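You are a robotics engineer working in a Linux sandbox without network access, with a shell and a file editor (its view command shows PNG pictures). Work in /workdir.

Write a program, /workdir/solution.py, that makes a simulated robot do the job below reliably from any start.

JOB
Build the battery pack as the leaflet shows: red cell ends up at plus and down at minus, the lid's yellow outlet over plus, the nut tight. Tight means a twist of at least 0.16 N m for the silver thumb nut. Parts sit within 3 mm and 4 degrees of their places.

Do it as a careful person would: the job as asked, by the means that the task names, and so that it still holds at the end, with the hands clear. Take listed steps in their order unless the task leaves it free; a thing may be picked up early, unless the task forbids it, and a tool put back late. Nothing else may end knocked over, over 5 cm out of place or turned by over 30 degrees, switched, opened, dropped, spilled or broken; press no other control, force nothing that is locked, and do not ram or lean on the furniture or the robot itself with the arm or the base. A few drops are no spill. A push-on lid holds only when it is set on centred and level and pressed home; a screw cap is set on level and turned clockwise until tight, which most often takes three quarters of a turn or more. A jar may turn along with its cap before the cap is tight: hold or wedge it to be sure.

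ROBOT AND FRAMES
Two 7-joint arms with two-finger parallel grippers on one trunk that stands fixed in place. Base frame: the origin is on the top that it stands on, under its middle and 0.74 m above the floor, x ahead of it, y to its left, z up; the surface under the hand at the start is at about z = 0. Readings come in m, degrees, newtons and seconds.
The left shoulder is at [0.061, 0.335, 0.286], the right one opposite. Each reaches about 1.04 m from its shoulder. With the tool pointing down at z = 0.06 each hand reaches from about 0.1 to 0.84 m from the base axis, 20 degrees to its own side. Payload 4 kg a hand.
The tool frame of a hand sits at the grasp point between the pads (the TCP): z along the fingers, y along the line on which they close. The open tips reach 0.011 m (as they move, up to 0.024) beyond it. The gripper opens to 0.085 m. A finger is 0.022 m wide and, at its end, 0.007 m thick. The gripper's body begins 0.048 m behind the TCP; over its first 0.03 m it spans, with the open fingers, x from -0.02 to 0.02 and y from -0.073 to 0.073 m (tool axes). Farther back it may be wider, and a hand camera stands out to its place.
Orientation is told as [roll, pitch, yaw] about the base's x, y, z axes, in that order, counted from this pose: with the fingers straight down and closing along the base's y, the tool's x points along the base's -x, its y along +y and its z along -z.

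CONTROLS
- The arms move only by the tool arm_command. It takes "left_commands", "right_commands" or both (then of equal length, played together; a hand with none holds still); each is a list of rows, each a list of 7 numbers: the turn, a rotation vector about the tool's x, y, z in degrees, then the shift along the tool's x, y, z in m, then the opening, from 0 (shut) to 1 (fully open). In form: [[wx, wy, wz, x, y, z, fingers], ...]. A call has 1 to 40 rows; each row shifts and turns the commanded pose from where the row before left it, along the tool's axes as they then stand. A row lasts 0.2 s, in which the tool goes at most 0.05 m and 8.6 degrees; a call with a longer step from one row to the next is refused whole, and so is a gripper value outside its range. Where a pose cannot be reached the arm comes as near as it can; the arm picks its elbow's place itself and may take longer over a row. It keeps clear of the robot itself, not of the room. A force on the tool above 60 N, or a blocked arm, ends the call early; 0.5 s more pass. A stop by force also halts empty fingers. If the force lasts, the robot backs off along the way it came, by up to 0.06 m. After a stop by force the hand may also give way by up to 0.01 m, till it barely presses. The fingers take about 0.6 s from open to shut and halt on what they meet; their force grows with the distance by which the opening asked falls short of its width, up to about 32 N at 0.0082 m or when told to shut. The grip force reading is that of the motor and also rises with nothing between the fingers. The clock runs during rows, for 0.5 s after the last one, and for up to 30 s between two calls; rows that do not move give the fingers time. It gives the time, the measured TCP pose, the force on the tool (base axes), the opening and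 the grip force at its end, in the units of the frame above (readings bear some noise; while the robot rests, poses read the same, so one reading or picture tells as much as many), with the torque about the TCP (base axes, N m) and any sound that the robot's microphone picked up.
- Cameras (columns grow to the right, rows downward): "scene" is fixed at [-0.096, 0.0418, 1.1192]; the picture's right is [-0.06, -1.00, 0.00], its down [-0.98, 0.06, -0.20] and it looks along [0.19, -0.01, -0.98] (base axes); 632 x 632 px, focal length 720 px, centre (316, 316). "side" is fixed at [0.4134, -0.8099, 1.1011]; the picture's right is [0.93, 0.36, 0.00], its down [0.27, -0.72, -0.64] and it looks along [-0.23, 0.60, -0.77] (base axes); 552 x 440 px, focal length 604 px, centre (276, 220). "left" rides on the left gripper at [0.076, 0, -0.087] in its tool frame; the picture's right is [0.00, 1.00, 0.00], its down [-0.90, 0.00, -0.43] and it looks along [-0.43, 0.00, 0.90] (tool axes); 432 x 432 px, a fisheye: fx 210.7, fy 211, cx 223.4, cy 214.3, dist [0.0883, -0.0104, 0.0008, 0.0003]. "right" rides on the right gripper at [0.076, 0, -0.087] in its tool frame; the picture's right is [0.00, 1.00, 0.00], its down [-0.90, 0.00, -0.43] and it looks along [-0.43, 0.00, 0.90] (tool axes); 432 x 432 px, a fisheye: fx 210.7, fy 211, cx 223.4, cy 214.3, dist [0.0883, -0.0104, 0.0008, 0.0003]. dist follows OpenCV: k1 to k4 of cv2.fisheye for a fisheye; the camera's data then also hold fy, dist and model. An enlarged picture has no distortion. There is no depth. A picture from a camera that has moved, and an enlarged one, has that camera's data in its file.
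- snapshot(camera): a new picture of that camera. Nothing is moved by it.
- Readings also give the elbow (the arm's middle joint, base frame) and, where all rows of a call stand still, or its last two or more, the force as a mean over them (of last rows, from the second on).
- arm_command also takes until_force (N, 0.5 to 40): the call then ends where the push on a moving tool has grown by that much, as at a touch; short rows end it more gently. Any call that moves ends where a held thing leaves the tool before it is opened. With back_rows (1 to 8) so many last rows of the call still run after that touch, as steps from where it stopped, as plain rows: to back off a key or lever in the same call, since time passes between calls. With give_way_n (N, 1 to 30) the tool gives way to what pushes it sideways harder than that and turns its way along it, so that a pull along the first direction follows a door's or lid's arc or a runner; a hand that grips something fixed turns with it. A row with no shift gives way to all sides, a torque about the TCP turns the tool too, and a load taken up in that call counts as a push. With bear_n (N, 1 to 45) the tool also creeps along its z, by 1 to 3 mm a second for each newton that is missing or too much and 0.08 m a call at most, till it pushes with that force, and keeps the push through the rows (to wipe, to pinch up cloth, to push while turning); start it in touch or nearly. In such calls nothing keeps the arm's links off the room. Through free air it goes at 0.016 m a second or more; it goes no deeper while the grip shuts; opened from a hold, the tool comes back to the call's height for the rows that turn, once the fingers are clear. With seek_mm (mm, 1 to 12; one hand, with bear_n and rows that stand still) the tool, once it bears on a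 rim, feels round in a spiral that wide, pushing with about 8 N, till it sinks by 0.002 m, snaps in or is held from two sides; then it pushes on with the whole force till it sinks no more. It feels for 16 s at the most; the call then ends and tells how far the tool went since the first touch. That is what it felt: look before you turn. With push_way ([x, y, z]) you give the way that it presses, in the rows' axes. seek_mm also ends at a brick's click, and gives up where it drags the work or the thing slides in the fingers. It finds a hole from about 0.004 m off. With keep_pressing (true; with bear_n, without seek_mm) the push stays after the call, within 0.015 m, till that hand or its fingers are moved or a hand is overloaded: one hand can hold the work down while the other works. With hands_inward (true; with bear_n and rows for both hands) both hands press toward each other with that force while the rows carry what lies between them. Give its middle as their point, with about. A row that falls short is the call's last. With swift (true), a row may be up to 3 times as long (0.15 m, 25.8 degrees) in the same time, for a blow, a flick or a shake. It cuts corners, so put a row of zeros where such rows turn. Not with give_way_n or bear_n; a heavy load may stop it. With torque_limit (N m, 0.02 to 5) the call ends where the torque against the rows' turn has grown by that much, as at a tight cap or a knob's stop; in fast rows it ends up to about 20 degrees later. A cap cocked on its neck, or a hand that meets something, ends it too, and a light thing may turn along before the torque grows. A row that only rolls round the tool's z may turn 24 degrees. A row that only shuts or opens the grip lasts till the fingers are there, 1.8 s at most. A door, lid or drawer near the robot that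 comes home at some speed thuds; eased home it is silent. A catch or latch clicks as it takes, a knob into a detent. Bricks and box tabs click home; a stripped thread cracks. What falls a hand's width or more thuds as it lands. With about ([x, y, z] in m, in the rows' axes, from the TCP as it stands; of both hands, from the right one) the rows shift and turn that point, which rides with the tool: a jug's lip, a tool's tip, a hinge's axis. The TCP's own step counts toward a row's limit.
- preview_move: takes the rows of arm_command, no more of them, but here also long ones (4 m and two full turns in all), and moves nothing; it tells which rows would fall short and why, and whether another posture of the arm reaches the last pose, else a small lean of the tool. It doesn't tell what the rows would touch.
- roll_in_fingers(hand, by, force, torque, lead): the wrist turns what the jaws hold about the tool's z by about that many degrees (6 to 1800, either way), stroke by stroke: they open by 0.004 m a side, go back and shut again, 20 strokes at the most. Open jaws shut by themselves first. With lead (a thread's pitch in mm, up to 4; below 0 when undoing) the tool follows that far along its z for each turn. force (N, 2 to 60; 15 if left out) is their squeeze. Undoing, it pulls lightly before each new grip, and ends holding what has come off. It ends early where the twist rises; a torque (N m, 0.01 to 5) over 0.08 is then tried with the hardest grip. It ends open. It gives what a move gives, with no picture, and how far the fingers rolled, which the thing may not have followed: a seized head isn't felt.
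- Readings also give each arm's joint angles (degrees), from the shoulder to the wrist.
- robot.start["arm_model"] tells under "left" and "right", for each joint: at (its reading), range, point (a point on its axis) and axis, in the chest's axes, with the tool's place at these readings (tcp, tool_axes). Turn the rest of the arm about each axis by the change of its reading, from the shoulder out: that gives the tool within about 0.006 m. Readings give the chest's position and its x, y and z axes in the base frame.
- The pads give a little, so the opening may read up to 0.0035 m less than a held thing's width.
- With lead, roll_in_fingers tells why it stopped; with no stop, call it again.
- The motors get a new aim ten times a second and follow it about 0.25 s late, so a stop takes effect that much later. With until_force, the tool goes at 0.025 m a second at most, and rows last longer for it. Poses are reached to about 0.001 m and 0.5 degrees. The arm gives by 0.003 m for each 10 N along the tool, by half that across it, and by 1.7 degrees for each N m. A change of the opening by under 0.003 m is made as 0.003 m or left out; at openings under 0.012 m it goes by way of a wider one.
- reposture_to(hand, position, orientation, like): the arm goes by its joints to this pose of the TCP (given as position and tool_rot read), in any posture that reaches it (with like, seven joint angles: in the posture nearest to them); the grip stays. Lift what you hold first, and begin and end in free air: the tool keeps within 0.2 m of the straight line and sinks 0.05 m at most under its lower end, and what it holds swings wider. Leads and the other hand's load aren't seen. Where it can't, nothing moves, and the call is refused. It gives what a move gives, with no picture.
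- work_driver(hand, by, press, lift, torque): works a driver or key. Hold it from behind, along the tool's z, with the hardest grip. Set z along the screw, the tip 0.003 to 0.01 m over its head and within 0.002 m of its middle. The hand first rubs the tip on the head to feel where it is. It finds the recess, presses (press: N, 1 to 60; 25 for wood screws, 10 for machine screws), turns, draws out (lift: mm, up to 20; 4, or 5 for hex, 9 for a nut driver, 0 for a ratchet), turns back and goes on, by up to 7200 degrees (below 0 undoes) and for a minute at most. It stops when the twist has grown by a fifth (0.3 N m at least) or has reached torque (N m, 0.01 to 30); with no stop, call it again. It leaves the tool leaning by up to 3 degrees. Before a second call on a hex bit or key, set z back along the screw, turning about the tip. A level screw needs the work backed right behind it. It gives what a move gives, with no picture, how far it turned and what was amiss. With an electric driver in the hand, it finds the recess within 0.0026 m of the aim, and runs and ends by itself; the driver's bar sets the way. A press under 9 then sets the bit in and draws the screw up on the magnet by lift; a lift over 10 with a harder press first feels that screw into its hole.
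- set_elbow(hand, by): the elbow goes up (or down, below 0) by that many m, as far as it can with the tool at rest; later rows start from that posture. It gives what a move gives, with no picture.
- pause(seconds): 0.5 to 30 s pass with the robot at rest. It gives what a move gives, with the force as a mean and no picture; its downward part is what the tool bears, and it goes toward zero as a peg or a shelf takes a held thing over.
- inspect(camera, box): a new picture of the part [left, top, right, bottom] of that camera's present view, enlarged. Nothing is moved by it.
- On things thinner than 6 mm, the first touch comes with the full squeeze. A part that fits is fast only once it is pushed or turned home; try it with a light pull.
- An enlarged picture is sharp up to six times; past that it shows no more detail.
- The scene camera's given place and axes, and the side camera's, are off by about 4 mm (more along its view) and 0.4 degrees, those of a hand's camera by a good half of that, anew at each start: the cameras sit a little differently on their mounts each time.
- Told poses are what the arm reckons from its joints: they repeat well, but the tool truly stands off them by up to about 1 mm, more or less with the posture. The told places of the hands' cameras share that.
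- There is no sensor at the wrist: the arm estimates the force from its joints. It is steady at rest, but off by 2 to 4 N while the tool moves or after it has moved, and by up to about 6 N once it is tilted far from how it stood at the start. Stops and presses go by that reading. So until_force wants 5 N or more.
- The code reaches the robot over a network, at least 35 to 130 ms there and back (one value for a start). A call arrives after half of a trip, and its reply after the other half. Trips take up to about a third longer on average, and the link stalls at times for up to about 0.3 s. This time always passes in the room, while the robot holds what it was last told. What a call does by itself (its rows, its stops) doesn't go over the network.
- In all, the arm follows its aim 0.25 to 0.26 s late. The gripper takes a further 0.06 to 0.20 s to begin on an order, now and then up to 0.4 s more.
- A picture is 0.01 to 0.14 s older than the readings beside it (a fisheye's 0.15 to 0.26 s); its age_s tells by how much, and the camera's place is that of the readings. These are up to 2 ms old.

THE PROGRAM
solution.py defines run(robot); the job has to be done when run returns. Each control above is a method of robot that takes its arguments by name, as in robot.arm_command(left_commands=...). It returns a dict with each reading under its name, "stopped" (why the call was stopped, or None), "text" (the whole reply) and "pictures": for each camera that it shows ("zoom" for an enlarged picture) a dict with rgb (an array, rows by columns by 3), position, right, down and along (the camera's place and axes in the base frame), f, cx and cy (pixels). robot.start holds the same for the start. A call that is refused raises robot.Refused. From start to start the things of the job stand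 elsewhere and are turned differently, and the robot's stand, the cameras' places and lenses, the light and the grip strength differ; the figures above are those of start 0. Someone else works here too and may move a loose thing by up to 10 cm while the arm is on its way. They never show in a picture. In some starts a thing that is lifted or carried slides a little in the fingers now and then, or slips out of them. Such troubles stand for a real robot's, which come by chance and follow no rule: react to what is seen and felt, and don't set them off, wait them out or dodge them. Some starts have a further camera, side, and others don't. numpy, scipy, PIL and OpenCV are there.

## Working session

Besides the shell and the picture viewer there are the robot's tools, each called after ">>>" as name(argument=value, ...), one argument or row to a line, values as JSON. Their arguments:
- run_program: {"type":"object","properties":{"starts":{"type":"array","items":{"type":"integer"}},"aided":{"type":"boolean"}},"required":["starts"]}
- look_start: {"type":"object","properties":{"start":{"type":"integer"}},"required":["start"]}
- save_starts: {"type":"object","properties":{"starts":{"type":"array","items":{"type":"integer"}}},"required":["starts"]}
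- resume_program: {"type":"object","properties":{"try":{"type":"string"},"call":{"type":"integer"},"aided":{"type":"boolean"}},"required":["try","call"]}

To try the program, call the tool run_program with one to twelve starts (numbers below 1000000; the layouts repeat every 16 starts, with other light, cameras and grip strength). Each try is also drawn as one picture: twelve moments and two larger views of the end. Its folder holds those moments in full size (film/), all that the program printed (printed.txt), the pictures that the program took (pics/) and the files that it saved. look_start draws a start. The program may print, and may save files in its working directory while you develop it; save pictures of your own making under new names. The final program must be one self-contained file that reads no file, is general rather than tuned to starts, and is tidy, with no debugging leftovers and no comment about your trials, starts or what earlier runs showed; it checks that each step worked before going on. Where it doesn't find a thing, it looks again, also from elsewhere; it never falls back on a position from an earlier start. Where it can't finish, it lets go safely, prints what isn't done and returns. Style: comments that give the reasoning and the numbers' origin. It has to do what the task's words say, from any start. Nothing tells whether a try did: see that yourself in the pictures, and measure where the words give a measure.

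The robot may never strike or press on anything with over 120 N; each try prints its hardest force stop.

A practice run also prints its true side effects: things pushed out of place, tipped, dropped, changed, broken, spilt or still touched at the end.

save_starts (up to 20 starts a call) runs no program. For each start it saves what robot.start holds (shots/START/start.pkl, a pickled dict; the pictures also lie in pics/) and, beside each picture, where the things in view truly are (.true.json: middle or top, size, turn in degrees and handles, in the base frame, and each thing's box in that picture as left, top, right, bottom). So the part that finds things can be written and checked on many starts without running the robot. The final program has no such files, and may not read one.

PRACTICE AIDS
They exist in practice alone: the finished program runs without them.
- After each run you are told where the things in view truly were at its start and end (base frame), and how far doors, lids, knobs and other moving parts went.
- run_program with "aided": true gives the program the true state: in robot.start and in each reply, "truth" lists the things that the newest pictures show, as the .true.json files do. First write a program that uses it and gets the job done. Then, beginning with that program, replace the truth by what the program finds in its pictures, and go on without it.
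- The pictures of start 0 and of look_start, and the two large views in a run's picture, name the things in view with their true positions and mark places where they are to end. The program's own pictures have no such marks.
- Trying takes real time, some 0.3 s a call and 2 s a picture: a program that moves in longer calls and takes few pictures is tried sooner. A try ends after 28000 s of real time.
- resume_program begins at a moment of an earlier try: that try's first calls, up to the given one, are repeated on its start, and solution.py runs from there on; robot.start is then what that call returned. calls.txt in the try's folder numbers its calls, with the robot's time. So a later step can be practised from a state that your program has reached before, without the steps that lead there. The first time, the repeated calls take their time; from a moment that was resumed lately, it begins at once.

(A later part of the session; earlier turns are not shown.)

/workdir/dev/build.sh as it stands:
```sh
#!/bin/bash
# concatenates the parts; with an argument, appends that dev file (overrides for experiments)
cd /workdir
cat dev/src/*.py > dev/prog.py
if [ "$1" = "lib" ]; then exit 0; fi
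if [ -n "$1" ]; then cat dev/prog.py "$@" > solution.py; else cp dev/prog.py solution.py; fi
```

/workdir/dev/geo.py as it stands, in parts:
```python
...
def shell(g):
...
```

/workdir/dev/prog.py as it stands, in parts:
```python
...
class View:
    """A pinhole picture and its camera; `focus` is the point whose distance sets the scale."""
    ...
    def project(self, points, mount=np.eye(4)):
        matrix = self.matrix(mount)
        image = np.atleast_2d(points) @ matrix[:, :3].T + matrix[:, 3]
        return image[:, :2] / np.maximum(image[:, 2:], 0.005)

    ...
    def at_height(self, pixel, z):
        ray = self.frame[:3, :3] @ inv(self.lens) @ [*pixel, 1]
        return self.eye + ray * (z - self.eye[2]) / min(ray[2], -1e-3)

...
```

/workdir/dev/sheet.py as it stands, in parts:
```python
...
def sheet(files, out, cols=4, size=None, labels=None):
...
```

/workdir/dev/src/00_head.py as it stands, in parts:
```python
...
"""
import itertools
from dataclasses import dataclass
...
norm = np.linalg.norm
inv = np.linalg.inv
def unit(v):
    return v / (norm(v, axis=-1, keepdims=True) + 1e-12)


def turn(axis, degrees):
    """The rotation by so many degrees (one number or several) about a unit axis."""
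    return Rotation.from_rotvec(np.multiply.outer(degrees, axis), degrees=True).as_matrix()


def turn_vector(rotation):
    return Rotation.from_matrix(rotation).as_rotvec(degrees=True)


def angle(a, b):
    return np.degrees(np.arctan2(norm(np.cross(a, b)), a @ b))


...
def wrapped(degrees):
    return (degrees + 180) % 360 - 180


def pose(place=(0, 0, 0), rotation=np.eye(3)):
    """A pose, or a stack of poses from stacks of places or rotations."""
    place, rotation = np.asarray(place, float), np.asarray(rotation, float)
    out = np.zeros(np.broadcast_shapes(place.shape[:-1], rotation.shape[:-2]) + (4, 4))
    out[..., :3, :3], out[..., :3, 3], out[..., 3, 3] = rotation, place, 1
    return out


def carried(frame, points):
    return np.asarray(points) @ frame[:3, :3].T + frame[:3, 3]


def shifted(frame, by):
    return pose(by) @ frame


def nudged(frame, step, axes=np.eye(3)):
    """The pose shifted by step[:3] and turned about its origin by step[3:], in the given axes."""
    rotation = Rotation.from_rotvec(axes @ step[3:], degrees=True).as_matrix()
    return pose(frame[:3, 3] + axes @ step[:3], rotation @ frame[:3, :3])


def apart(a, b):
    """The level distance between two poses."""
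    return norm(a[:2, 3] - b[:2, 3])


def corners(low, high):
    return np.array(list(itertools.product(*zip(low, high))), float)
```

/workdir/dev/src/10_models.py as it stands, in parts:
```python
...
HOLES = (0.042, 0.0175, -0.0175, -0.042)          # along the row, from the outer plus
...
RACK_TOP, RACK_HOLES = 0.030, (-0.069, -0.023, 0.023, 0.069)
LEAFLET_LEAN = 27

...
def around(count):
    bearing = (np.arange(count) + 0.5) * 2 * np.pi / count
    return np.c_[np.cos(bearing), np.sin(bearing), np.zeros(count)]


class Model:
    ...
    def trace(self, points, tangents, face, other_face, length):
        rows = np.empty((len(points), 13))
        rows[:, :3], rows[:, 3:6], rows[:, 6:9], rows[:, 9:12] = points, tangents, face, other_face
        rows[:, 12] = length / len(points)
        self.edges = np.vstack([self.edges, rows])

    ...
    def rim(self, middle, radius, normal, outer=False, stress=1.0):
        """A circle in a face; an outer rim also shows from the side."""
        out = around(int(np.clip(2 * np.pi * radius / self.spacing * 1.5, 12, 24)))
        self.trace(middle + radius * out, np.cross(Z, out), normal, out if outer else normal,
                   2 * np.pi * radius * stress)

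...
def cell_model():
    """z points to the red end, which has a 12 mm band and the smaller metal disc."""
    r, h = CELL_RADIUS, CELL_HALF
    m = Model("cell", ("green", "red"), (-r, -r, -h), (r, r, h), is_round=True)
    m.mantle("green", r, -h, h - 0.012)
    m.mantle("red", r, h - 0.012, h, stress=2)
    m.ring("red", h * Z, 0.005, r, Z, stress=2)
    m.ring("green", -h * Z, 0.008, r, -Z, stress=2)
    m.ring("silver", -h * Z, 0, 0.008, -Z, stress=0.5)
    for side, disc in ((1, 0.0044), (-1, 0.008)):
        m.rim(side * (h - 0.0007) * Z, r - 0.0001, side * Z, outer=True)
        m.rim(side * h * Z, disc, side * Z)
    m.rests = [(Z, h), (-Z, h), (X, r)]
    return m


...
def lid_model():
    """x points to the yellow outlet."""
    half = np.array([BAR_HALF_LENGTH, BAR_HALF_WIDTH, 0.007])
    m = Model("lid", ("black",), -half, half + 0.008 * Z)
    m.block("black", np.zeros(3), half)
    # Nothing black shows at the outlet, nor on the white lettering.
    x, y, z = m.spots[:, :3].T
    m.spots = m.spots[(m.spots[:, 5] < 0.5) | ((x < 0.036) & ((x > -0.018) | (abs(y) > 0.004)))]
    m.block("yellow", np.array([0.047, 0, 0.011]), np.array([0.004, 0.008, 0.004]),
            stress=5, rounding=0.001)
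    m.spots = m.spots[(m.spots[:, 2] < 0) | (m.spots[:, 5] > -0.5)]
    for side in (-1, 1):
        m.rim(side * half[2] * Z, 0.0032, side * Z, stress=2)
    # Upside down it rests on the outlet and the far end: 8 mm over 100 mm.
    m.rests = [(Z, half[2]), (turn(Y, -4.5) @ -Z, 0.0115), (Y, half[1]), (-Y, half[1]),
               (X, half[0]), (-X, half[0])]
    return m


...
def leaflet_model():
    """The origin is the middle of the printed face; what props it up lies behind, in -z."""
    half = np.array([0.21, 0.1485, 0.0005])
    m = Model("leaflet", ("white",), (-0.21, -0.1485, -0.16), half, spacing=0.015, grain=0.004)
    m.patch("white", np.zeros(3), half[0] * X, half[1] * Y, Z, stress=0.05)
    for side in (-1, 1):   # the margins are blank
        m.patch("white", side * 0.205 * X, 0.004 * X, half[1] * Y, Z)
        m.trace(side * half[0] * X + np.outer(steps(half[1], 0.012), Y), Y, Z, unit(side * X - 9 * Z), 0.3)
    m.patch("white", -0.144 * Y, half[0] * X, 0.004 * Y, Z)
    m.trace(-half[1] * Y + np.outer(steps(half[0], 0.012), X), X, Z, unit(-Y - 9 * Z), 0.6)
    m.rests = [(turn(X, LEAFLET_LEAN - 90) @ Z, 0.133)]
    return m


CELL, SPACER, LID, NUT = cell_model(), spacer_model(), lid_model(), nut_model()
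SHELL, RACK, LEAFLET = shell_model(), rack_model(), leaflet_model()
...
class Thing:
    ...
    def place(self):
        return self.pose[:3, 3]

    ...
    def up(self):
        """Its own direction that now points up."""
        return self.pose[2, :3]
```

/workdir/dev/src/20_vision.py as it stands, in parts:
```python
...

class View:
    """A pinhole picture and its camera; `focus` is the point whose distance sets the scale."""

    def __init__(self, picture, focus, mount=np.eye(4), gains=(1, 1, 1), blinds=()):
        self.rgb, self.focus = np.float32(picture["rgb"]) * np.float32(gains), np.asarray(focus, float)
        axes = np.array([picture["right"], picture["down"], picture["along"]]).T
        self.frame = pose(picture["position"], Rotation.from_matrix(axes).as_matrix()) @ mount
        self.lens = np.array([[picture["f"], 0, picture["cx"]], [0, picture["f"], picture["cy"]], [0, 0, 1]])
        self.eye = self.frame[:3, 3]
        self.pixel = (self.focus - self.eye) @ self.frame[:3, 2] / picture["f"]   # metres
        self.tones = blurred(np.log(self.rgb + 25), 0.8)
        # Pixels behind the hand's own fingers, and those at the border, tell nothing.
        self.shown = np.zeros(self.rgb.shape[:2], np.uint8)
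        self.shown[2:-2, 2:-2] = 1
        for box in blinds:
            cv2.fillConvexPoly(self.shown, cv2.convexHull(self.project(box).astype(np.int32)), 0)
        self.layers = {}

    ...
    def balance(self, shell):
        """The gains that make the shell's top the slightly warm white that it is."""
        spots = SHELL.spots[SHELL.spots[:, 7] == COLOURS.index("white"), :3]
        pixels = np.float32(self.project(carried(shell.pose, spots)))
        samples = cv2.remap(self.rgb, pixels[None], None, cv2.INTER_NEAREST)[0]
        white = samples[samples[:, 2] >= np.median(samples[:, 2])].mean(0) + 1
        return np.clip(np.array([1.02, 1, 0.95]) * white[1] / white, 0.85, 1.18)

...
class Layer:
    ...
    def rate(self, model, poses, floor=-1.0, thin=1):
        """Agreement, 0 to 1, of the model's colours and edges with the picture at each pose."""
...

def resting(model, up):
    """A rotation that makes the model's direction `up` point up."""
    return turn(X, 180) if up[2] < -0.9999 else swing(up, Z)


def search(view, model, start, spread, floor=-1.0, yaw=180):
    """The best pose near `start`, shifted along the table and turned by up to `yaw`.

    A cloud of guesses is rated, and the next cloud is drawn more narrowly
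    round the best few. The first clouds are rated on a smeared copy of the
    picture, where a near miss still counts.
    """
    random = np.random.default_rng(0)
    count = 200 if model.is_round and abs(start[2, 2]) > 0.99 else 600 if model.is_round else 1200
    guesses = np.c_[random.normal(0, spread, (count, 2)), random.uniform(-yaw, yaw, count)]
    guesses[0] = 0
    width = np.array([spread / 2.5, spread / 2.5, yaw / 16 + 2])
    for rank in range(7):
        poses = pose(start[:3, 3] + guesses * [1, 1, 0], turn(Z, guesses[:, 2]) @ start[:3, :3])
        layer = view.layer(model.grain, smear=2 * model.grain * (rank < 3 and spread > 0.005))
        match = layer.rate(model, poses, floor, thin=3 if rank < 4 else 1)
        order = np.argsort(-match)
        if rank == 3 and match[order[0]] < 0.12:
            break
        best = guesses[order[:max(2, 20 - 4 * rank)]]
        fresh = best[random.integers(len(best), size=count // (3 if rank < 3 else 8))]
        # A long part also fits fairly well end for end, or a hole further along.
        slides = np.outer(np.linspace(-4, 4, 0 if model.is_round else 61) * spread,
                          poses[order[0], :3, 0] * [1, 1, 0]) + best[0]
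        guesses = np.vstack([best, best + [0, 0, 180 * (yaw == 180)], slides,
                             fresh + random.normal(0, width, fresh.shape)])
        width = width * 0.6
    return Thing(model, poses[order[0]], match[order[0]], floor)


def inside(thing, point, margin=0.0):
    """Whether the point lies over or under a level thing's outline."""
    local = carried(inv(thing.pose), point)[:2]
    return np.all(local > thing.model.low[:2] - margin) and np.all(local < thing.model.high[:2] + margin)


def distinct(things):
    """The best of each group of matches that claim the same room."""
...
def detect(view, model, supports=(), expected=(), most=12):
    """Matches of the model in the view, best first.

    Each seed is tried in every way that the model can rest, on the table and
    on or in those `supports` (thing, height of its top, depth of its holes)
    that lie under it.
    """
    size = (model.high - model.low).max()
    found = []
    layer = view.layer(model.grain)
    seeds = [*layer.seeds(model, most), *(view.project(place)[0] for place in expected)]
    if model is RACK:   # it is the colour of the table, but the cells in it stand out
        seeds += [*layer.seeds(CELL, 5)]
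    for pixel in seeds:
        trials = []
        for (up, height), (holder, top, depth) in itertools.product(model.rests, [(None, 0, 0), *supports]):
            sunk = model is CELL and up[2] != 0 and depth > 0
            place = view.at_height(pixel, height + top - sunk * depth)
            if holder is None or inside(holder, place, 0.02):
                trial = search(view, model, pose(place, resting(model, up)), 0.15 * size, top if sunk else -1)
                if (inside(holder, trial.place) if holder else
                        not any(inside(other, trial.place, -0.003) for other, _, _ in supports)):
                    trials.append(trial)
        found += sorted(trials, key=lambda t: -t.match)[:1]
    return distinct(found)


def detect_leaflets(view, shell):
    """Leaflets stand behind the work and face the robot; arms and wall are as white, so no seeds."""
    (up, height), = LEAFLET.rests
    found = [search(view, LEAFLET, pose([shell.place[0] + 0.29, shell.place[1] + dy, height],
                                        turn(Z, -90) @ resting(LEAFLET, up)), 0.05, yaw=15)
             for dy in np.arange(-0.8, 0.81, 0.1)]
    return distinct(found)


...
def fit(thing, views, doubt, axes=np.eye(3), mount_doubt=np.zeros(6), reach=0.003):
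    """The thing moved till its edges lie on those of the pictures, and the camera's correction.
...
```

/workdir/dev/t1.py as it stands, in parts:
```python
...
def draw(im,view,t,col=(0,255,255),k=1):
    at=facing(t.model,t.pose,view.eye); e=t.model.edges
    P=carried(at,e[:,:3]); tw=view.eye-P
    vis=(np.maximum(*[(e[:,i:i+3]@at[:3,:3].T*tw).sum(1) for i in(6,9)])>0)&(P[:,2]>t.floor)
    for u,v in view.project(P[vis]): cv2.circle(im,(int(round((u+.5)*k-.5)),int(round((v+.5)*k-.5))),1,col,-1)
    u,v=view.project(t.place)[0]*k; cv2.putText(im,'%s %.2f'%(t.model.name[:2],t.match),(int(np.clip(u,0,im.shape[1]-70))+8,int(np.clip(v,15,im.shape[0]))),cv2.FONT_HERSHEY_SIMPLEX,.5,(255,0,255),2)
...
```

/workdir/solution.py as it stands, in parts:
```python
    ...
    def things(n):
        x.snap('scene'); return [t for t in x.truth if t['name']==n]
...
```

View /workdir/view/a.png

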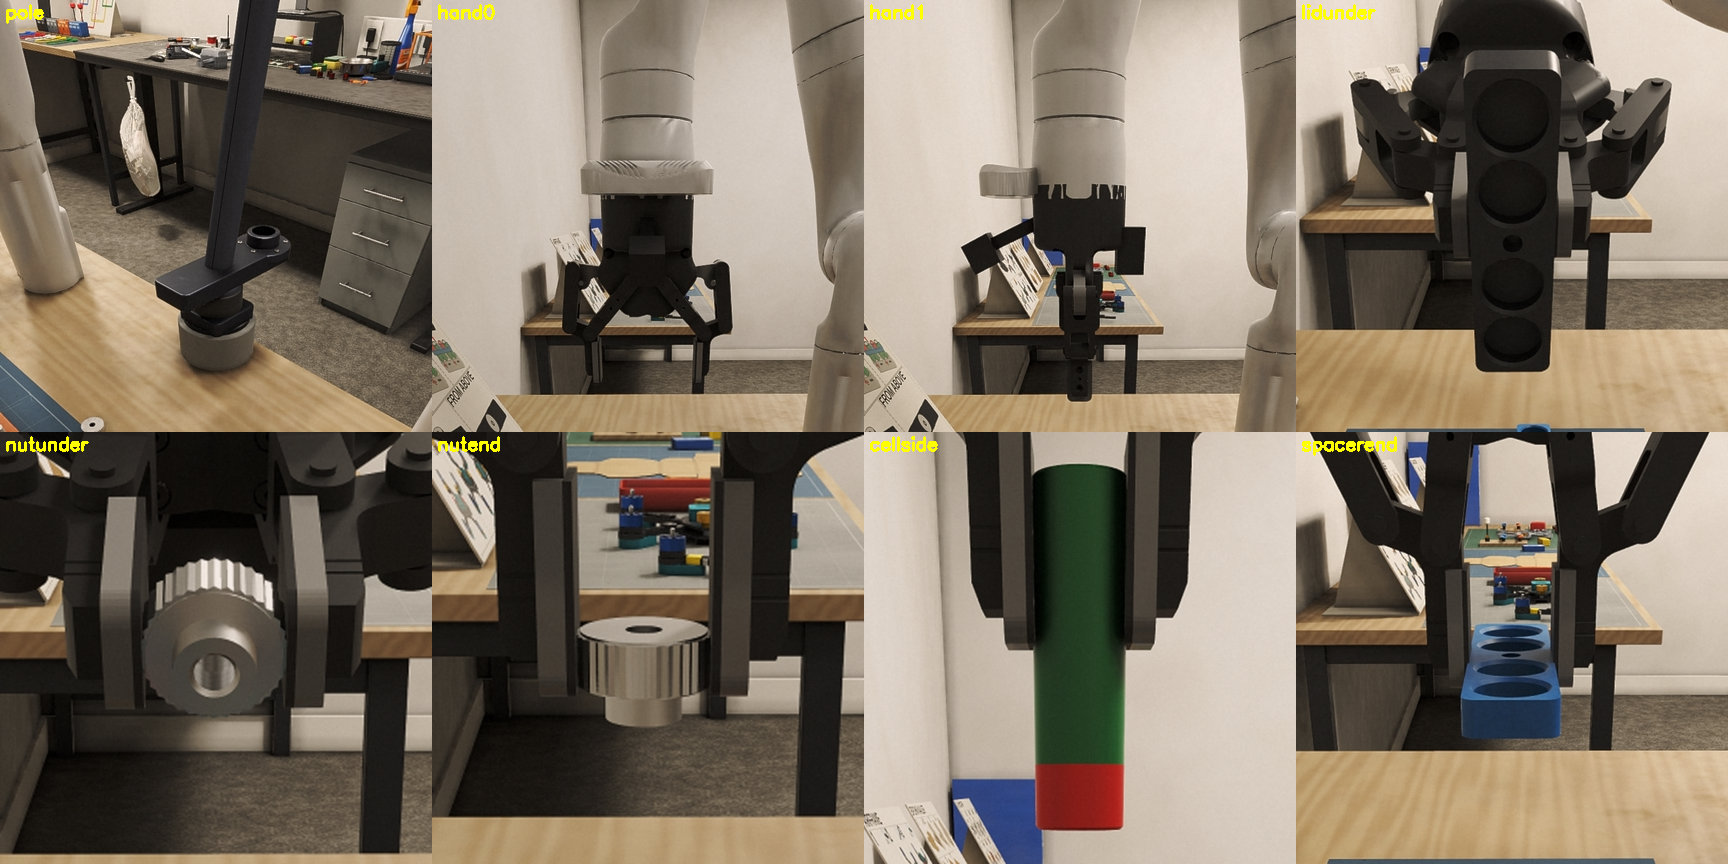

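```bash
cd /workdir; head -c 2200 runs/010_start21/printed.txt; python3 - <<'E'
import sys; sys.path.insert(0,'dev')
from prog import *
import pickle
z=pickle.load(open('runs/010_start21/pole.pkl','rb'))[0]; v=View(z,[0,0,0])
s=pickle.load(open('shots/0/start.pkl','rb')); w=View(s['pictures']['scene'],[0,0,0])
def res(x):
    P=[[x[0],-x[1],x[2]],[x[0],x[1],x[2]]]
    return np.r_[(v.project(P)-[[156,281],[175,297]]).ravel(), ((w.project(P)-[[353,336],[316,337]]).ravel())*.3]
r=least_squares(res,[.08,.02,.09]); print(r.x,np.round(r.fun,1))
for px in [(180,352),(217,372),(254,352)]: print(v.at_height(px,0))
E
grep -n "roll_in" runs/00[789]*/calls.txt | head -3; cat runs/009_start5/printed.txt | cut -c1-220 | head -40
```

```text
['right hand would fall short'] | right hand would fall short: row 2 (row 2: joint 4, 7 at its end (1 is at the shoulder); short by 0.078 m and 0.0 degrees; no clear posture reaches the last pose from here; it does with the tool turned by [-15.0, 0.0, 0.0] degrees about the base axes)
['right hand would fall short'] | right hand would fall short: row 2 (row 2: the arm would meet the robot's body; short by 0.034 m and 0.0 degrees; no clear posture reaches the last pose from here; it does with the tool turned by [-11.0, 11.0, 0.0] degrees about the base axes)
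['right hand would fall short'] | right hand would fall short: row 3 (row 3: the arm would meet the robot's body; short by 0.022 m and 0.0 degrees; no clear posture reaches the last pose from here; it does with the tool turned by [-25.0, 17.0, 0.0] degrees about the base axes)
['right hand would fall short'] | right hand would fall short: row 1 (row 1: joint 6, 7 at its end (1 is at the shoulder); short by 0.127 m and 65.0 degrees; another posture of the arm reaches the last pose)
['right hand would fall short'] | right hand would fall short: row 1 (row 1: the arm would meet the other arm; short by 0.202 m and 0.0 degrees; no clear posture reaches the last pose from here)
['every row is in reach'] | every row is in reach
grip t 27.6 [0.3106, -0.2991, 0.0261] [-0.1, 0.1, -88.8] F [0.3, 0.9, 0.1] T [-0.17, 0.1, 0.1] w 0.0281 24.0 q [-1.5, 31.5, -10.7, 141.9, 37.5, 9.0, 46.4] 
grip t 42.8 [0.3107, -0.2991, 0.0257] [-0.1, 0.2, -88.9] F [-0.1, 0.6, -0.1] T [-0.1, -0.33, 0.07] w 0.0473 0.0 q [-3.3, 31.7, -12.8, 141.9, 42.3, 9.6, 41.5] 
grip t 49.8 [0.3601, -0.1626, 0.0262] [-0.1, -0.1, -108.0] F [-0.2, 0.9, -0.3] T [-0.23, -0.14, -0.02] w 0.0281 24.1 q [19.8, 35.6, -12.3, 125.4, 20.2, 21.0, 23.1] 
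grip t 64.6 [0.3603, -0.1633, 0.0283] [0.1, 0.0, -107.7] F [-1.4, -0.2, -0.2] T [-0.04, -0.25, 0.14] w 0.0473 0.1 q [17.2, 35.7, -15.9, 125.5, 25.6, 21.8, 18.1] 
grip t 71.5 [0.2121, 0.0173, 0.0294] [0.0, 0.2, -73.1] F [-0.7, 0.3, 0.1] T [-0.18, -0.03, 0.1] w 0.0249 23.8 q [47.6, 39.7, -26.0, 118.7, 34.9, 29.0, 7.3] 
grip t 85.8 [0.2116, 0.0173, 0.0295] [0.1, 0.0, -73.2] F [0.3, 1.2, -0.8] T [-0.25, 0.0, 0.01] w 0.0473 0.[0.07954483 0.01807806 0.10593422] [-1.3  1.9  1.9 -1.8 -0.7 -1.3  2.9 -1.1]
[ 0.04605936 -0.02801914  0.        ]
[0.04070843 0.03782087 0.        ]
[-0.02481189  0.04337962  0.        ]
runs/007_start5/calls.txt:104:104 212.4 s roll_in_fingers
runs/008_start5/calls.txt:104:104 212.4 s roll_in_fingers
runs/008_start5/calls.txt:105:105 284.9 s roll_in_fingers
open [-0.23, -0.23, -0.24]
grip t 342.1 [0.2993, -0.0803, 0.114] [-0.7, 0.5, 179.4] F [-2.3, 0.2, -0.5] T [-0.1, -0.17, -0.22] w 0.0244 24.2 q [58.5, 21.9, 16.2, 122.5, -10.4, 36.0, -35.6] 
shut [-0.2, -0.22, -0.21] [(-132.0, [0.086, 0.102])]
178.7 [-0.11, -0.19, -0.22] [(-133.0, [0.086, 0.102])] None []
177.8 [-0.13, -0.14, -0.14] [(-134.0, [0.086, 0.102])] None []
176.9 [-0.17, -0.2, -0.19] [(-135.0, [0.086, 0.102])] None []
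175.9 [-0.14, -0.17, -0.17] [(-136.0, [0.086, 0.102])] None []
175.1 [-0.13, -0.15, -0.17] [(-137.0, [0.086, 0.102])] None []
174.0 [-0.15, -0.18, -0.19] [(-138.0, [0.086, 0.102])] None []
172.8 [-0.15, -0.18, -0.18] [(-139.0, [0.086, 0.102])] None []
grip t 378.2 [0.2993, -0.0802, 0.114] [-0.6, 0.5, 172.5] F [-2.5, 0.2, 0.9] T [-0.07, -0.26, -0.3] w 0.0376 0.0 q [60.1, 22.0, 18.1, 122.6, -11.4, 36.1, -41.6] 
open [-0.3, -0.29, -0.29] [(-139.0, [0.086, 0.102])]
grip t 383.3 [0.2993, -0.0802, 0.114] [-0.6, 0.5, 172.5] F [-2.6, 0.3, 1.0] T [-0.09, -0.28, -0.26] w 0.0244 23.4 q [60.1, 22.0, 18.1, 122.6, -11.4, 36.1, -41.6] 
shut [-0.27, -0.29, -0.27] [(-139.0, [0.086, 0.102])]
168.0 [-0.1, -0.16, -0.17] [(-144.0, [0.086, 0.102])] None []
162.9 [-0.06, -0.11, -0.13] [(-145.0, [0.086, 0.102])] None []
157.8 [-0.02, -0.03, -0.03] [(-146.0, [0.086, 0.102])] None []
152.8 [-0.03, 0.0, -0.03] [(-146.0, [0.086, 0.102])] None []
147.7 [-0.17, -0.16, -0.15] [(-146.0, [0.086, 0.102])] None []
142.6 [-0.15, -0.13, -0.15] [(-146.0, [0.086, 0.102])] None []
137.9 [-0.15, -0.15, -0.18] [(-146.0, [0.086, 0.102])] None []
133.2 [0.0, -0.03, -0.06] [(-149.0, [0.086, 0.102])] None []
grip t 423.8 [0.2993, -0.0806, 0.1139] [-1.2, -0.3, 132.5] F [-0.6, -1.1, 0.0] T [0.19, -0.1, -0.21] w 0.0376 0.0 q [67.6, 22.7, 28.3, 123.2, -18.4, 36.8, -74.0] 
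open [-0.26, -0.22, -0.22] [(-148.0, [0.086, 0.102])]
```

```bash
cd /workdir; python3 - <<'E'
p='dev/src/00_head.py'; s=open(p).read()
a=s.index("def nudged("); b=s.index("def apart(")
s=s[:a]+'''def nudged(frame, step, axes=np.eye(3)):
    """The pose shifted by step[:3] and turned about its origin by step[3:], in the given axes."""
    rotation = Rotation.from_rotvec(step[..., 3:] @ axes.T, degrees=True).as_matrix()
    return pose(frame[:3, 3] + step[..., :3] @ axes.T, rotation @ frame[:3, :3])


def bearing(v):
    return np.degrees(np.arctan2(v[1], v[0]))


'''+s[b:]
open(p,'w').write(s)
p='dev/src/10_models.py'; s=open(p).read()
s=s.replace("LEAFLET_LEAN = 27","LEAFLET_LEAN = 30").replace("@ Z, 0.133)]","@ Z, 0.132)]")
s=s.replace("""    bearing = (np.arange(count) + 0.5) * 2 * np.pi / count
    return np.c_[np.cos(bearing), np.sin(bearing), np.zeros(count)]""","""    return turn(Z, (np.arange(count) + 0.5) * 360 / count) @ X""")
s=s.replace("""        m.rim(side * h * Z, disc, side * Z)
""","""        m.rim(side * h * Z, disc, side * Z)
    out = around(20)
    m.trace((h - 0.012) * Z + r * out, np.cross(Z, out), out, out, 2 * np.pi * r)
""")
s=s.replace("""    # Upside down it rests""","""    for x in HOLES:   # the pockets for the cells, black on black
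        m.rim([x, 0, -half[2]], 0.0108, -Z, stress=0.3)
    # Upside down it rests""")
open(p,'w').write(s)
p='dev/src/20_vision.py'; s=open(p).read()
a=s.index("def search("); b=s.index("def inside(")
s=s[:a]+'''def search(view, thing, spread, axes=np.eye(3), grounded=False):
    """The best pose near the thing's; `spread` is the doubt in its three shifts and turns.

    A cloud of guesses is rated, and the next cloud is drawn more narrowly
    round the best few. In a wide search the first clouds are rated on a
    smeared copy of the picture, where a near miss still counts. A grounded
    guess is lowered till it touches the table.
    """
    model, spread = thing.model, np.array(spread, float)
    random = np.random.default_rng(0)
    any_way, wide = spread[5] >= 180, spread[0] > 0.005
    count = 200 if not spread[3:].any() else 1200 if wide and not model.is_round else 600
    guesses = random.normal(0, spread, (count, 6))
    guesses[0] = 0
    width = np.minimum(spread, 30) / 2.5
    for rank in range(7):
        poses = nudged(thing.pose, guesses, axes)
        if grounded:
            poses[:, 2, 3] = -(poses[:, 2, :3] @ model.edges[:, :3].T).min(1)
        layer = view.layer(model.grain, smear=2 * model.grain * (wide and rank < 3))
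        match = layer.rate(model, poses, thing.floor, thin=3 if rank < 4 else 1)
        order = np.argsort(-match)
        if rank == 3 and match[order[0]] < 0.12:
            break
        best = guesses[order[:max(2, 20 - 4 * rank)]]
        fresh = best[random.integers(len(best), size=count // (3 if rank < 3 else 6))]
        guesses = np.vstack([best, fresh + random.normal(0, width, fresh.shape)])
        if any_way and not model.is_round:
            # A long part also fits fairly well end for end, or a hole further along.
            slide = np.r_[poses[order[0], :2, 0], np.zeros(4)] * spread[0]
            guesses = np.vstack([guesses, best + [0, 0, 0, 0, 0, 180],
                                 best[0] + np.outer(np.linspace(-4, 4, 61), slide)])
        width = width * 0.6
    return Thing(model, poses[order[0]], match[order[0]], thing.floor)


'''+s[b:]
s=s.replace("""                trial = search(view, model, pose(place, resting(model, up)), 0.15 * size, top if sunk else -1)
""","""                start = Thing(model, pose(place, resting(up)), floor=top if sunk else -1)
                any_way = not (model.is_round and abs(up[2]) == 1)
                trial = search(view, start, (0.15 * size, 0.15 * size, 0, 0, 0, 180 * any_way))
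""")
s=s.replace("""    found = [search(view, LEAFLET, pose([shell.place[0] + 0.29, shell.place[1] + dy, height],
                                        turn(Z, -90) @ resting(LEAFLET, up)), 0.05, yaw=15)
             for dy in np.arange(-0.8, 0.81, 0.1)]
    return distinct(found)""","""    guesses = [Thing(LEAFLET, pose([shell.place[0] + 0.27, shell.place[1] + dy, height], turn(Z, -90) @ resting(up)))
               for dy in np.arange(-0.8, 0.81, 0.1)]
    return distinct([search(view, guess, (0.05, 0.05, 0, 0, 0, 8)) for guess in guesses])""")
s=s.replace("def resting(model, up):","def resting(up):").replace("makes the model's direction","makes the direction")
s=s.replace("""        found += sorted(trials, key=lambda t: -t.match)[:1]
""","""        # From afar a nut looks much the same however it lies; the usual way goes first.
        found += sorted(trials, key=lambda t: -t.match - 0.05 * (abs(t.up[2]) > 0.99))[:1]
""")
s+='''class Camera:
    """A fixed camera, or that of a hand."""

    def __init__(self, robot, name, arm=None):
        self.robot, self.name, self.arm = robot, name, arm
        self.data = robot.start["pictures"][name]
        self.frame = camera_frame(self.data)
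        if arm:
            self.frame = inv(arm.tool) @ self.frame
        self.mount, self.gains = np.eye(4), np.ones(3)   # corrections, found at the shell

    def look(self, focus, half):
        """An enlarged view of what lies within `half` of the focus, or None if that is out of sight."""
        data = self.data
        x, y, z = carried(inv(self.arm.tool @ self.frame if self.arm else self.frame), focus)
        off_axis = np.arctan2(np.hypot(x, y), z)
        radius = np.tan(min(off_axis, 1.5))
        if data.get("model") == "fisheye":
            radius = off_axis * (1 + np.polyval([*data["dist"][::-1], 0], off_axis ** 2))
        middle = np.array([data["cx"], data["cy"]]) + data["f"] * radius * unit(np.array([x, y]))
        size = np.array(data["rgb"].shape[1::-1])
        span = min(2 * data["f"] * np.arctan(half / norm([x, y, z])), size.min())
        if np.any(abs(middle - size / 2) > size / 2 + span / 4):
            return None
        corner = np.clip(middle - span / 2, 0, size - span)
        return self.enlarged([*corner, *(corner + span)], focus)

    def look_wide(self):
        """All that a fixed camera sees."""
        along = self.frame[:3, 2]
        focus = self.frame[:3, 3] - along * self.frame[2, 3] / min(along[2], -0.2)
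        return self.enlarged([0, 0, *self.data["rgb"].shape[1::-1]], focus)

    def enlarged(self, box, focus):
        picture = self.robot.inspect(camera=self.name, box=[int(edge) for edge in box])["pictures"]["zoom"]
        return View(picture, focus, self.mount, self.gains, self.arm.blinds() if self.arm else ())


'''
s=s.replace("""        axes = np.array([picture["right"], picture["down"], picture["along"]]).T
        self.frame = pose(picture["position"], Rotation.from_matrix(axes).as_matrix()) @ mount
""","""        self.frame = camera_frame(picture) @ mount
""")
s=s.replace('''class View:''','''def camera_frame(picture):
    axes = np.array([picture["right"], picture["down"], picture["along"]]).T
    return pose(picture["position"], Rotation.from_matrix(axes).as_matrix())


class View:''')
open(p,'w').write(s)
E
cat > dev/src/30_arm.py <<'E'
# ---------------------------------------------------------------------- arms

FINGERS_DOWN = np.diag([-1.0, 1, -1])
FULL_OPENING = 0.085
PAD_HALF = 0.011           # half the width of a finger
WRIST = 0.31               # from the TCP back to the wrist's middle, as in the arm's model
UPPER_ARM, FOREARM = 0.42, 0.315
CARRY_HEIGHT = 0.108       # hand and load travel above the post, the highest thing on the mat


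class Setback(Exception):
    """A try at a step has come to nothing; the step is taken up anew."""


def tip_length(width):
    """How far the fingertips reach beyond the TCP at this opening."""
    return np.interp(width, [0, 0.03, 0.045, 0.065, 0.085], [0.024, 0.023, 0.0215, 0.0175, 0.011])


def finger_boxes(width):
    """Tip, finger and links of either side, as (low, high) corners in the tool frame."""
    gap, tip = width / 2, tip_length(width)
    boxes = [((-PAD_HALF, gap, tip - 0.007), (PAD_HALF, gap + 0.0075, tip)),
             ((-PAD_HALF, gap, tip - 0.037), (PAD_HALF, gap + 0.015, tip - 0.007)),
             ((-0.0195, gap + 0.002, -0.048), (0.0195, gap + 0.031, tip - 0.033))]
    return boxes + [((x0, -y0, z0), (x1, -y1, z1)) for (x0, y0, z0), (x1, y1, z1) in boxes]


BODY_BOXES = [((-0.020, -0.068, -0.100), (0.020, 0.068, -0.048)),    # palm and knuckles
              ((-0.038, -0.040, -0.170), (0.038, 0.040, -0.080)),    # motor
              ((0.040, -0.016, -0.122), (0.096, 0.016, -0.080)),     # camera
              ((-0.056, -0.020, -0.122), (-0.030, 0.020, -0.083)),   # its plug
              ((0.030, -0.046, -0.168), (0.075, 0.046, -0.142)),     # the wrist's sensor
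              ((-0.042, -0.042, -0.360), (0.042, 0.042, -0.170))]    # wrist


def skin(box, spacing, margin):
    """Points on a box's faces, each with the distance that it is to keep from things."""
    lines = [np.linspace(a, b, 2 + int(abs(b - a) / spacing)) for a, b in zip(*box)]
    points = np.array(list(itertools.product(*lines)))
    points = points[(np.isclose(points, box[0]) | np.isclose(points, box[1])).any(1)]
    return np.c_[points, np.full(len(points), margin)]


BODY_SKIN = np.vstack([skin(box, 0.022, 0.005) for box in BODY_BOXES])


@functools.cache
def hand_skin(width):
    return np.vstack([skin(box, 0.009, 0.0005) for box in finger_boxes(width)] + [BODY_SKIN])


class Room:
    """What is in the way: boxes and upright cylinders, each as (pose, low, high, is round)."""

    def __init__(self, solids):
        low, high = (np.array([solid[i] for solid in solids], float) for i in (1, 2))
        self.inverse = inv(np.array([solid[0] for solid in solids]) @ pose((low + high) / 2))
        self.half = (high - low)[:, :, None] / 2
        self.is_round = np.array([solid[3] for solid in solids])

    def distance(self, points):
        """Each point's distance from the nearest solid; below 0 inside."""
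        local = self.inverse[:, :3, :3] @ points.T + self.inverse[:, :3, 3:]
        radial = np.hypot(local[self.is_round, 0], local[self.is_round, 1])
        local[self.is_round, 0], local[self.is_round, 1] = radial, 0
        excess = abs(local) - self.half
        return (norm(np.maximum(excess, 0), axis=1) + np.minimum(excess.max(1), 0)).min(0)

    def clearance(self, tool, outline):
        """The room to spare round the outline at this pose of the tool; below 0 where it does not fit."""
        points = carried(tool, outline[:, :3])
        if np.any(points[:, 2] < outline[:, 3]):
            return -1.0
        return (self.distance(points) - outline[:, 3]).min()


def solid(thing):
    return thing.pose, thing.model.low, thing.model.high, thing.model.is_round


def tool_pose(place, yaw, lean=np.zeros(3)):
    """Fingers down, turned by `yaw`, then leaned by a level rotation vector."""
    return pose(place, Rotation.from_rotvec(lean, degrees=True).as_matrix() @ turn(Z, yaw) @ FINGERS_DOWN)


def lean_of(tool):
    across = np.array([tool[1, 2], -tool[0, 2], 0])
    return unit(across) * np.degrees(np.arctan2(norm(across), -tool[2, 2]))


def yaw_of(tool):
    upright = tool[:3, :3] @ FINGERS_DOWN
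    return np.degrees(np.arctan2(upright[1, 0] - upright[0, 1], upright[0, 0] + upright[1, 1]))


def straight(start, end, stride=0.03):
    """Poses from start to end, the short way, no further apart than a row may go."""
    step = np.r_[end[:3, 3] - start[:3, 3], turn_vector(end[:3, :3] @ start[:3, :3].T)]
    count = int(max(norm(step[:3]) / stride, norm(step[3:]) / 8)) + 1
    return list(nudged(start, np.outer(np.arange(1, count + 1) / count, step)))


class Arm:
    """One arm, with the pose that it was last told (`aim`) and what it holds (`load`)."""

    def __init__(self, rig, side):
        self.rig, self.side = rig, side
        start = rig.robot.start
        self.shoulder = np.add(start["chest position"], start["arm_model"][side]["point"][1])
        self.aim, self.opening, self.ordered = self.tool, FULL_OPENING, FULL_OPENING
        self.load = None    # a Thing, with its pose in the tool frame
        self.shell = None   # the shell as this arm reckons it, once it has looked
        self.camera = Camera(rig.robot, side, self)

    def reading(self, name):
        return np.array(self.rig.readings[f"{self.side}_{name}"], float)

    @property
    def tool(self):
        rotation = Rotation.from_euler("xyz", self.reading("tool_rot"), degrees=True).as_matrix()
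        return pose(self.reading("position"), rotation @ FINGERS_DOWN)

    def blinds(self):
        """The corners of the parts of the hand that its camera sees."""
        boxes = finger_boxes(float(self.reading("grip_width"))) + [((-0.02, -0.068, -0.078), (0.02, 0.068, -0.048))]
        return [carried(self.tool, corners(*box)) for box in boxes]

    def outline(self):
        """Points on the hand and its load, in the tool frame."""
        points = hand_skin(round(self.opening, 3))
        return np.vstack([points, load_skin(self.load)]) if self.load else points

    # What the arm can reach. These are rough rules for choosing among many
    # poses; preview_move has the last word on those that are chosen.

    def wrist(self, tool):
        return tool[:3, 3] - WRIST * tool[:3, 2] - self.shoulder

    def twist(self, tool):
        """About how far the last joint is turned: 0 with the camera facing away from the shoulder."""
        return wrapped(180 + yaw_of(tool) - bearing(self.wrist(tool)))

    def strain(self, tool):
        """A cost for nearing the joints' ends; infinite beyond them."""
        wrist = self.wrist(tool)
        span, twist = norm(wrist), abs(self.twist(tool))
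        if not 0.25 < span < 0.728 or norm(wrist[:2]) < 0.12 or twist > 165:
            return np.inf
        along = (span ** 2 + UPPER_ARM ** 2 - FOREARM ** 2) / (2 * span)
        elbow = along * wrist / span + np.sqrt(UPPER_ARM ** 2 - along ** 2) * unit(Z - wrist * wrist[2] / span ** 2)
        if angle(wrist - elbow, tool[:3, 2]) > 112:
            return np.inf
        return (twist / 125) ** 4 + max(0, 0.28 - span, span - 0.69) * 30

    def rows(self, path):
        path = [self.aim, *path]
        moves = [inv(a) @ b for a, b in zip(path, path[1:])]
        order = self.ordered / FULL_OPENING
        return {f"{self.side}_commands": [[*map(float, turn_vector(move[:3, :3])), *map(float, move[:3, 3]), order]
                                          for move in moves]}

    def can_follow(self, path):
        """Whether the robot says that the path is in reach and clear of itself."""
        keep = np.linspace(0, len(path) - 1, min(len(path), 40)).round().astype(int)
        try:
            reply = self.rig.robot.preview_move(**self.rows([path[i] for i in keep]))
        except self.rig.robot.Refused:
            return False
        return "every row is in reach" in reply["text"]

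    def hover(self, tool, room, outline):
        """The pose above this one at which the hand may travel."""
        lowest = carried(tool, outline[:, :3])[:, 2].min()
        above = shifted(tool, max(0, CARRY_HEIGHT - lowest) * Z)
        while room.clearance(above, outline) < 0.006 and above[2, 3] < 0.4:
            above = shifted(above, 0.015 * Z)
        return above

    def crossing(self, start, end, arched):
        """Poses from start to end, straight or round the shoulder, that never wind the wrist past its end."""
        twist = self.twist(start)
        if start is self.aim or apart(start, self.aim) < 0.001:
            # Near half a turn only the joint's reading tells which way it is wound.
            joint = self.reading("joint angles")[6] * (1 if self.side == "right" else -1)
            twist = joint + wrapped(twist - joint) if abs(twist) > 120 and start[2, 2] < -0.9 else twist
        spin = self.twist(end) - twist + wrapped(bearing(self.wrist(end)) - bearing(self.wrist(start)))
        a, b = start[:3, 3] - self.shoulder, end[:3, 3] - self.shoulder
        sweep = wrapped(bearing(b) - bearing(a)) * arched
        b = turn(Z, -sweep) @ b
        leans = lean_of(start), lean_of(end)
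        length = norm(b - a) + abs(np.radians(sweep)) * max(norm(a[:2]), norm(b[:2]))
        count = int(max(length / 0.03, (abs(spin) + norm(leans[1] - leans[0])) / 8)) + 1
        return [tool_pose(self.shoulder + turn(Z, sweep * t) @ (a + (b - a) * t), yaw_of(start) + spin * t,
                          leans[0] + (leans[1] - leans[0]) * t) for t in np.arange(1, count + 1) / count]

    def routes(self, start, end, room, outline):
        """Ways from one pose in free air to another that touch nothing, the low ones first."""
        for height, arched in itertools.product((0, 0.22, 0.28, 0.36), (False, True)):
            a, b = (shifted(p, max(0, height - p[2, 3]) * Z) for p in (start, end))
            across = self.crossing(a, b, arched)
            if all(0.25 < norm(self.wrist(p)) < 0.73 and norm(self.wrist(p)[:2]) > 0.11
                   and room.clearance(p, outline) > 0.004 for p in across):
                yield straight(start, a) + across + straight(b, end)

    # Moving.

    def follow(self, path, **options):
        """Plays the path and returns why it was stopped, or None."""
        for first in range(0, len(path), 40):
            leg = path[first:first + 40]
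            stopped = self.rig.call("arm_command", **self.rows(leg), **options)
            self.aim = self.tool if stopped else leg[-1]
            if self.load and self.reading("grip_width") < self.opening - 0.005:
                name, self.load = self.load.model.name, None
                raise Setback(f"the {name} slipped out of the fingers")
            if stopped:
                return stopped
        return None

    def move(self, path):
        """Follows a path through free air and comes to rest at its end."""
        end = path[-1]
        for _ in range(3):
            # The arm lags by 0.25 s and the pictures by as much again.
            stopped = self.follow(path + [end] * 3)
            if stopped:
                raise Setback(f"the {self.side} arm was stopped: {stopped}")
            error = np.r_[self.tool[:3, 3] - end[:3, 3], turn_vector(self.tool[:3, :3] @ end[:3, :3].T)]
            if norm(error[:3]) < 0.0012 and norm(error[3:]) < 0.8:
                # Part of the error is chance and part has crept into the aim.
                self.aim = nudged(end, error / 2)
                return
            self.aim = self.tool
            if norm(error[:3]) > 0.02:
                break
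            path = straight(self.aim, end)
        raise Setback(f"the {self.side} arm did not reach its goal")

    def travel(self, goal, room):
        """Goes to a pose in free air; tells whether there was a way."""
        outline = self.outline()
        start = self.hover(self.aim, room, outline)
        for route in itertools.islice(self.routes(start, goal, room, outline), 4):
            path = straight(self.aim, start) + route
            if self.can_follow(path):
                self.move(path)
                return True
        return False

    def rise(self, room):
        self.move(straight(self.aim, self.hover(self.aim, room, self.outline()), 0.02))

    def lower(self, goal, force=9):
        """Goes down to the goal, gently, or till it meets something; tells whether it did meet."""
        met = self.follow(straight(self.aim, goal, 0.01), until_force=force) is not None
        if met:   # the aim stays on the way down
            self.aim = shifted(goal, (self.tool[2, 3] - goal[2, 3]) * Z)
        return met

    def set_fingers(self, width):
        if width > 0:
            self.load = None
        self.opening = self.ordered = min(width, FULL_OPENING)
        self.follow([self.aim] * 3)

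    def grip(self, width):
        """Shuts the fingers; tells whether they stopped on something of that width."""
        self.set_fingers(0)
        self.opening = width
        return -0.004 < self.reading("grip_width") - width < 0.002


def load_skin(load):
    points = skin((load.model.low, load.model.high), 0.02, 0.0)
    return np.c_[carried(load.pose, points[:, :3]), points[:, 3]]


class Rig:
    """The robot, with its latest readings."""

    def __init__(self, robot):
        self.robot, self.readings = robot, robot.start
        self.arms = [Arm(self, "right"), Arm(self, "left")]
        self.cameras = [Camera(robot, name) for name in ("scene", "side") if name in robot.start["pictures"]]

    def call(self, control, **arguments):
        self.readings = getattr(self.robot, control)(**arguments)
        return self.readings["stopped"]


E
sed -i 's/^import itertools/import functools\nimport itertools/' dev/src/00_head.py
dev/build.sh lib; cat > dev/t5.py <<'E'
from t1 import *
NAMES={'cell':'green cell','spacer':'blue cell spacer','lid':'black contact lid','nut':'silver thumb nut','shell':'white pack shell','rack':'wooden cell rack','leaflet':'leaflet'}
def load(f,focus=None,mount=np.eye(4),gains=(1,1,1)):
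    z,l,T=pickle.load(open(f+'.pkl','rb'))
    tool=pose(l['right_position'],Rotation.from_euler('xyz',l['right_tool_rot'],degrees=True).as_matrix()@FINGERS_DOWN)
    boxes=finger_boxes(l['right_grip_width'])+[((-0.02, -0.068, -0.078), (0.02, 0.068, -0.048))]
    v=View(z,tool[:3,3],mount)
    if focus is None: focus=0.02
    if np.isscalar(focus): focus=v.at_height((216,216),focus)
    elif focus is not None and len(focus)==0: focus=tool[:3,3]
    return View(z,focus,mount,gains,[carried(tool,corners(*b)) for b in boxes]),tool,T
def img(v):
    im=np.clip(v.rgb,0,255).astype(np.uint8)[:,:,::-1].copy(); im[v.shown==0]=im[v.shown==0]//2+np.uint8([0,0,50]); return im
def calib(d,names):
    vs=[load(f'{d}/{n}',.034)[0] for n in names]
    sh=detect(vs[0],SHELL)[0]; g=vs[0].balance(sh)
    s,m=fit(sh,vs,[.01,.01,0,0,0,3],mount_doubt=[.002,.002,.002,.3,.3,.3],reach=.006)
    s,m=fit(s,vs,[.01,.01,0,0,0,3],mount_doubt=[.002,.002,.002,.3,.3,.3],reach=.004)
    print(d,names,round(sh.match,2),np.round(s.place*1000,2),round(bearing(s.pose[:3,0]),2),np.round(m[:3,3]*1000,2),np.round(turn_vector(m[:3,:3]),2))
    return s,m,g
if __name__=='__main__':
    ims=[]
    for d in('runs/005_start7','runs/005_start13'):
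        for k in range(15):
            _,tool,_=load(f'{d}/shell%02d'%k); print((k,round(yaw_of(tool)),round(tool[2,3],2)),end='')
        print()
        calib(d,['shell00','shell02','shell04']); calib(d,['shell01','shell03','shell08']); calib(d,['shell05','shell07','shell09']);calib(d,['shell00','shell02','shell04','shell11'])
        s,m,g=calib(d,['shell%02d'%k for k in range(15)])
        for mod in(SPACER,LID,NUT):
            for a in(90,180,270):
                v,tool,T=load(f'{d}/{mod.name}{a}',.01,m,g); r=detect(v,mod); t,_=fit(r[0],[v],[.01,.01,.0002,0,0,10*(not mod.is_round)])
                print(mod.name,a,[round(float(q.match),2) for q in r[:3]],np.round(r[0].up,1),np.round(r[0].place*1000,1),np.round(t.place*1000,2),round(bearing(t.pose[:3,0]),2))
                if a<270: im=img(v); draw(im,v,t); ims.append(im)
    sheet(ims,'view/a.png',4)
E
python3 dev/t5.py
```

```text
(0, 0, np.float64(0.2))(1, -90, np.float64(0.2))(2, -180, np.float64(0.2))(3, 90, np.float64(0.2))(4, 90, np.float64(0.12))(5, 135, np.float64(0.12))(6, -180, np.float64(0.12))(7, -135, np.float64(0.12))(8, -90, np.float64(0.12))(9, -45, np.float64(0.12))(10, 0, np.float64(0.12))(11, 0, np.float64(0.12))(12, -90, np.float64(0.12))(13, -180, np.float64(0.12))(14, 90, np.float64(0.12))
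runs/005_start7 ['shell00', 'shell02', 'shell04'] 0.81 [299.    19.42  34.  ] 90.31 [ 1.98 -1.58 -3.87] [-0.08 -0.   -0.07]
runs/005_start7 ['shell01', 'shell03', 'shell08'] 0.82 [298.92  19.28  34.  ] 90.31 [ 2.43 -1.25 -3.64] [-0.07 -0.06 -0.11]
runs/005_start7 ['shell05', 'shell07', 'shell09'] 0.64 [298.83  19.61  34.  ] -89.78 [ 1.91 -1.54 -4.42] [-0.05  0.08 -0.03]
runs/005_start7 ['shell00', 'shell02', 'shell04', 'shell11'] 0.81 [298.98  19.39  34.  ] 90.06 [ 2.63 -1.6  -3.86] [-0.08 -0.17  0.13]
runs/005_start7 ['shell00', 'shell01', 'shell02', 'shell03', 'shell04', 'shell05', 'shell06', 'shell07', 'shell08', 'shell09', 'shell10', 'shell11', 'shell12', 'shell13', 'shell14'] 0.81 [298.87  19.47  34.  ] 90.07 [ 2.82 -2.05 -4.  ] [-0.21 -0.19  0.09]
spacer 90 [0.9] [0. 0. 1.] [ 209.5 -113.1    5.5] [ 209.77 -113.14    5.62] 96.35
spacer 180 [0.77] [0. 0. 1.] [ 209.3 -113.5    5.5] [ 209.79 -113.03    5.51] -83.83
spacer 270 [0.91] [0. 0. 1.] [ 209.2 -113.6    5.5] [ 209.73 -113.07    5.62] 96.26
lid 90 [0.48] [0. 0. 1.] [ 380.7 -144.     7. ] [ 381.28 -144.35    7.13] -9.47
lid 180 [0.49] [0. 0. 1.] [ 368.8 -141.9    7. ] [ 369.78 -142.6     7.1 ] 170.6
lid 270 [0.76] [0. 0. 1.] [ 369.3 -142.7    7. ] [ 369.79 -142.68    6.91] 170.63
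nut 90 [0.82] [0. 0. 1.] [211.2  48.6  10.5] [211.34  49.46  10.49] 87.85
nut 180 [0.91] [0. 0. 1.] [210.5  49.5  10.5] [211.14  49.26  10.49] -2.09
nut 270 [0.84] [0. 0. 1.] [210.9  49.5  10.5] [210.82  49.21  10.47] -91.18
(0, 0, np.float64(0.2))(1, -90, np.float64(0.2))(2, -180, np.float64(0.2))(3, 90, np.float64(0.2))(4, 90, np.float64(0.12))(5, 135, np.float64(0.12))(6, -180, np.float64(0.12))(7, -135, np.float64(0.12))(8, -90, np.float64(0.12))(9, -45, np.float64(0.12))(10, 0, np.float64(0.12))(11, 0, np.float64(0.12))(12, -90, np.float64(0.12))(13, -180, np.float64(0.12))(14, 90, np.float64(0.12))
runs/005_start13 ['shell00', 'shell02', 'shell04'] 0.83 [299.21 -79.99  34.  ] 89.95 [-1.01 -1.74 -0.85] [ 0.03 -0.11 -0.02]
runs/005_start13 ['shell01', 'shell03', 'shell08'] 0.83 [299.06 -80.01  34.  ] -90.06 [-0.64 -1.69 -0.71] [ 0.02 -0.12 -0.03]
runs/005_start13 ['shell05', 'shell07', 'shell09'] 0.61 [299.1  -79.92  34.  ] 89.88 [-1.   -1.68 -1.13] [ 0.04 -0.05  0.01]
runs/005_start13 ['shell00', 'shell02', 'shell04', 'shell11'] 0.83 [299.2  -79.98  34.  ] 89.91 [-0.89 -1.71 -0.82] [ 0.04 -0.14  0.01]
runs/005_start13 ['shell00', 'shell01', 'shell02', 'shell03', 'shell04', 'shell05', 'shell06', 'shell07', 'shell08', 'shell09', 'shell10', 'shell11', 'shell12', 'shell13', 'shell14'] 0.83 [299.1  -79.94  34.  ] 89.96 [-0.57 -1.85 -0.87] [-0.01 -0.17 -0.08]
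spacer 90 [0.94] [0. 0. 1.] [ 165.5 -163.9    5.5] [ 165.63 -163.37    5.61] -100.65
spacer 180 [0.57] [0. 0. 1.] [ 165.9 -163.8    5.5] [ 166.16 -163.35    5.61] -100.59
spacer 270 [0.94] [0. 0. 1.] [ 165.2 -164.     5.5] [ 165.8  -163.46    5.62] 79.31
lid 90 [0.71] [0. 0. 1.] [ 413.7 -224.9    7. ] [ 413.62 -224.43    7.13] 112.09
lid 180 [0.44, 0.34] [0. 0. 1.] [ 413.5 -224.8    7. ] [ 413.58 -224.71    7.11] 112.19
lid 270 [0.62] [0. 0. 1.] [ 413.6 -223.9    7. ] [ 413.63 -224.77    7.03] 112.09
nut 90 [0.78] [0. 0. 1.] [231.   71.7  10.5] [230.79  71.92  10.51] 90.1
nut 180 [0.94] [0. 0. 1.] [230.2  71.6  10.5] [230.93  71.82  10.51] 1.23
nut 270 [0.87] [0. 0. 1.] [231.   72.3  10.5] [230.42  71.67  10.51] -89.05
```

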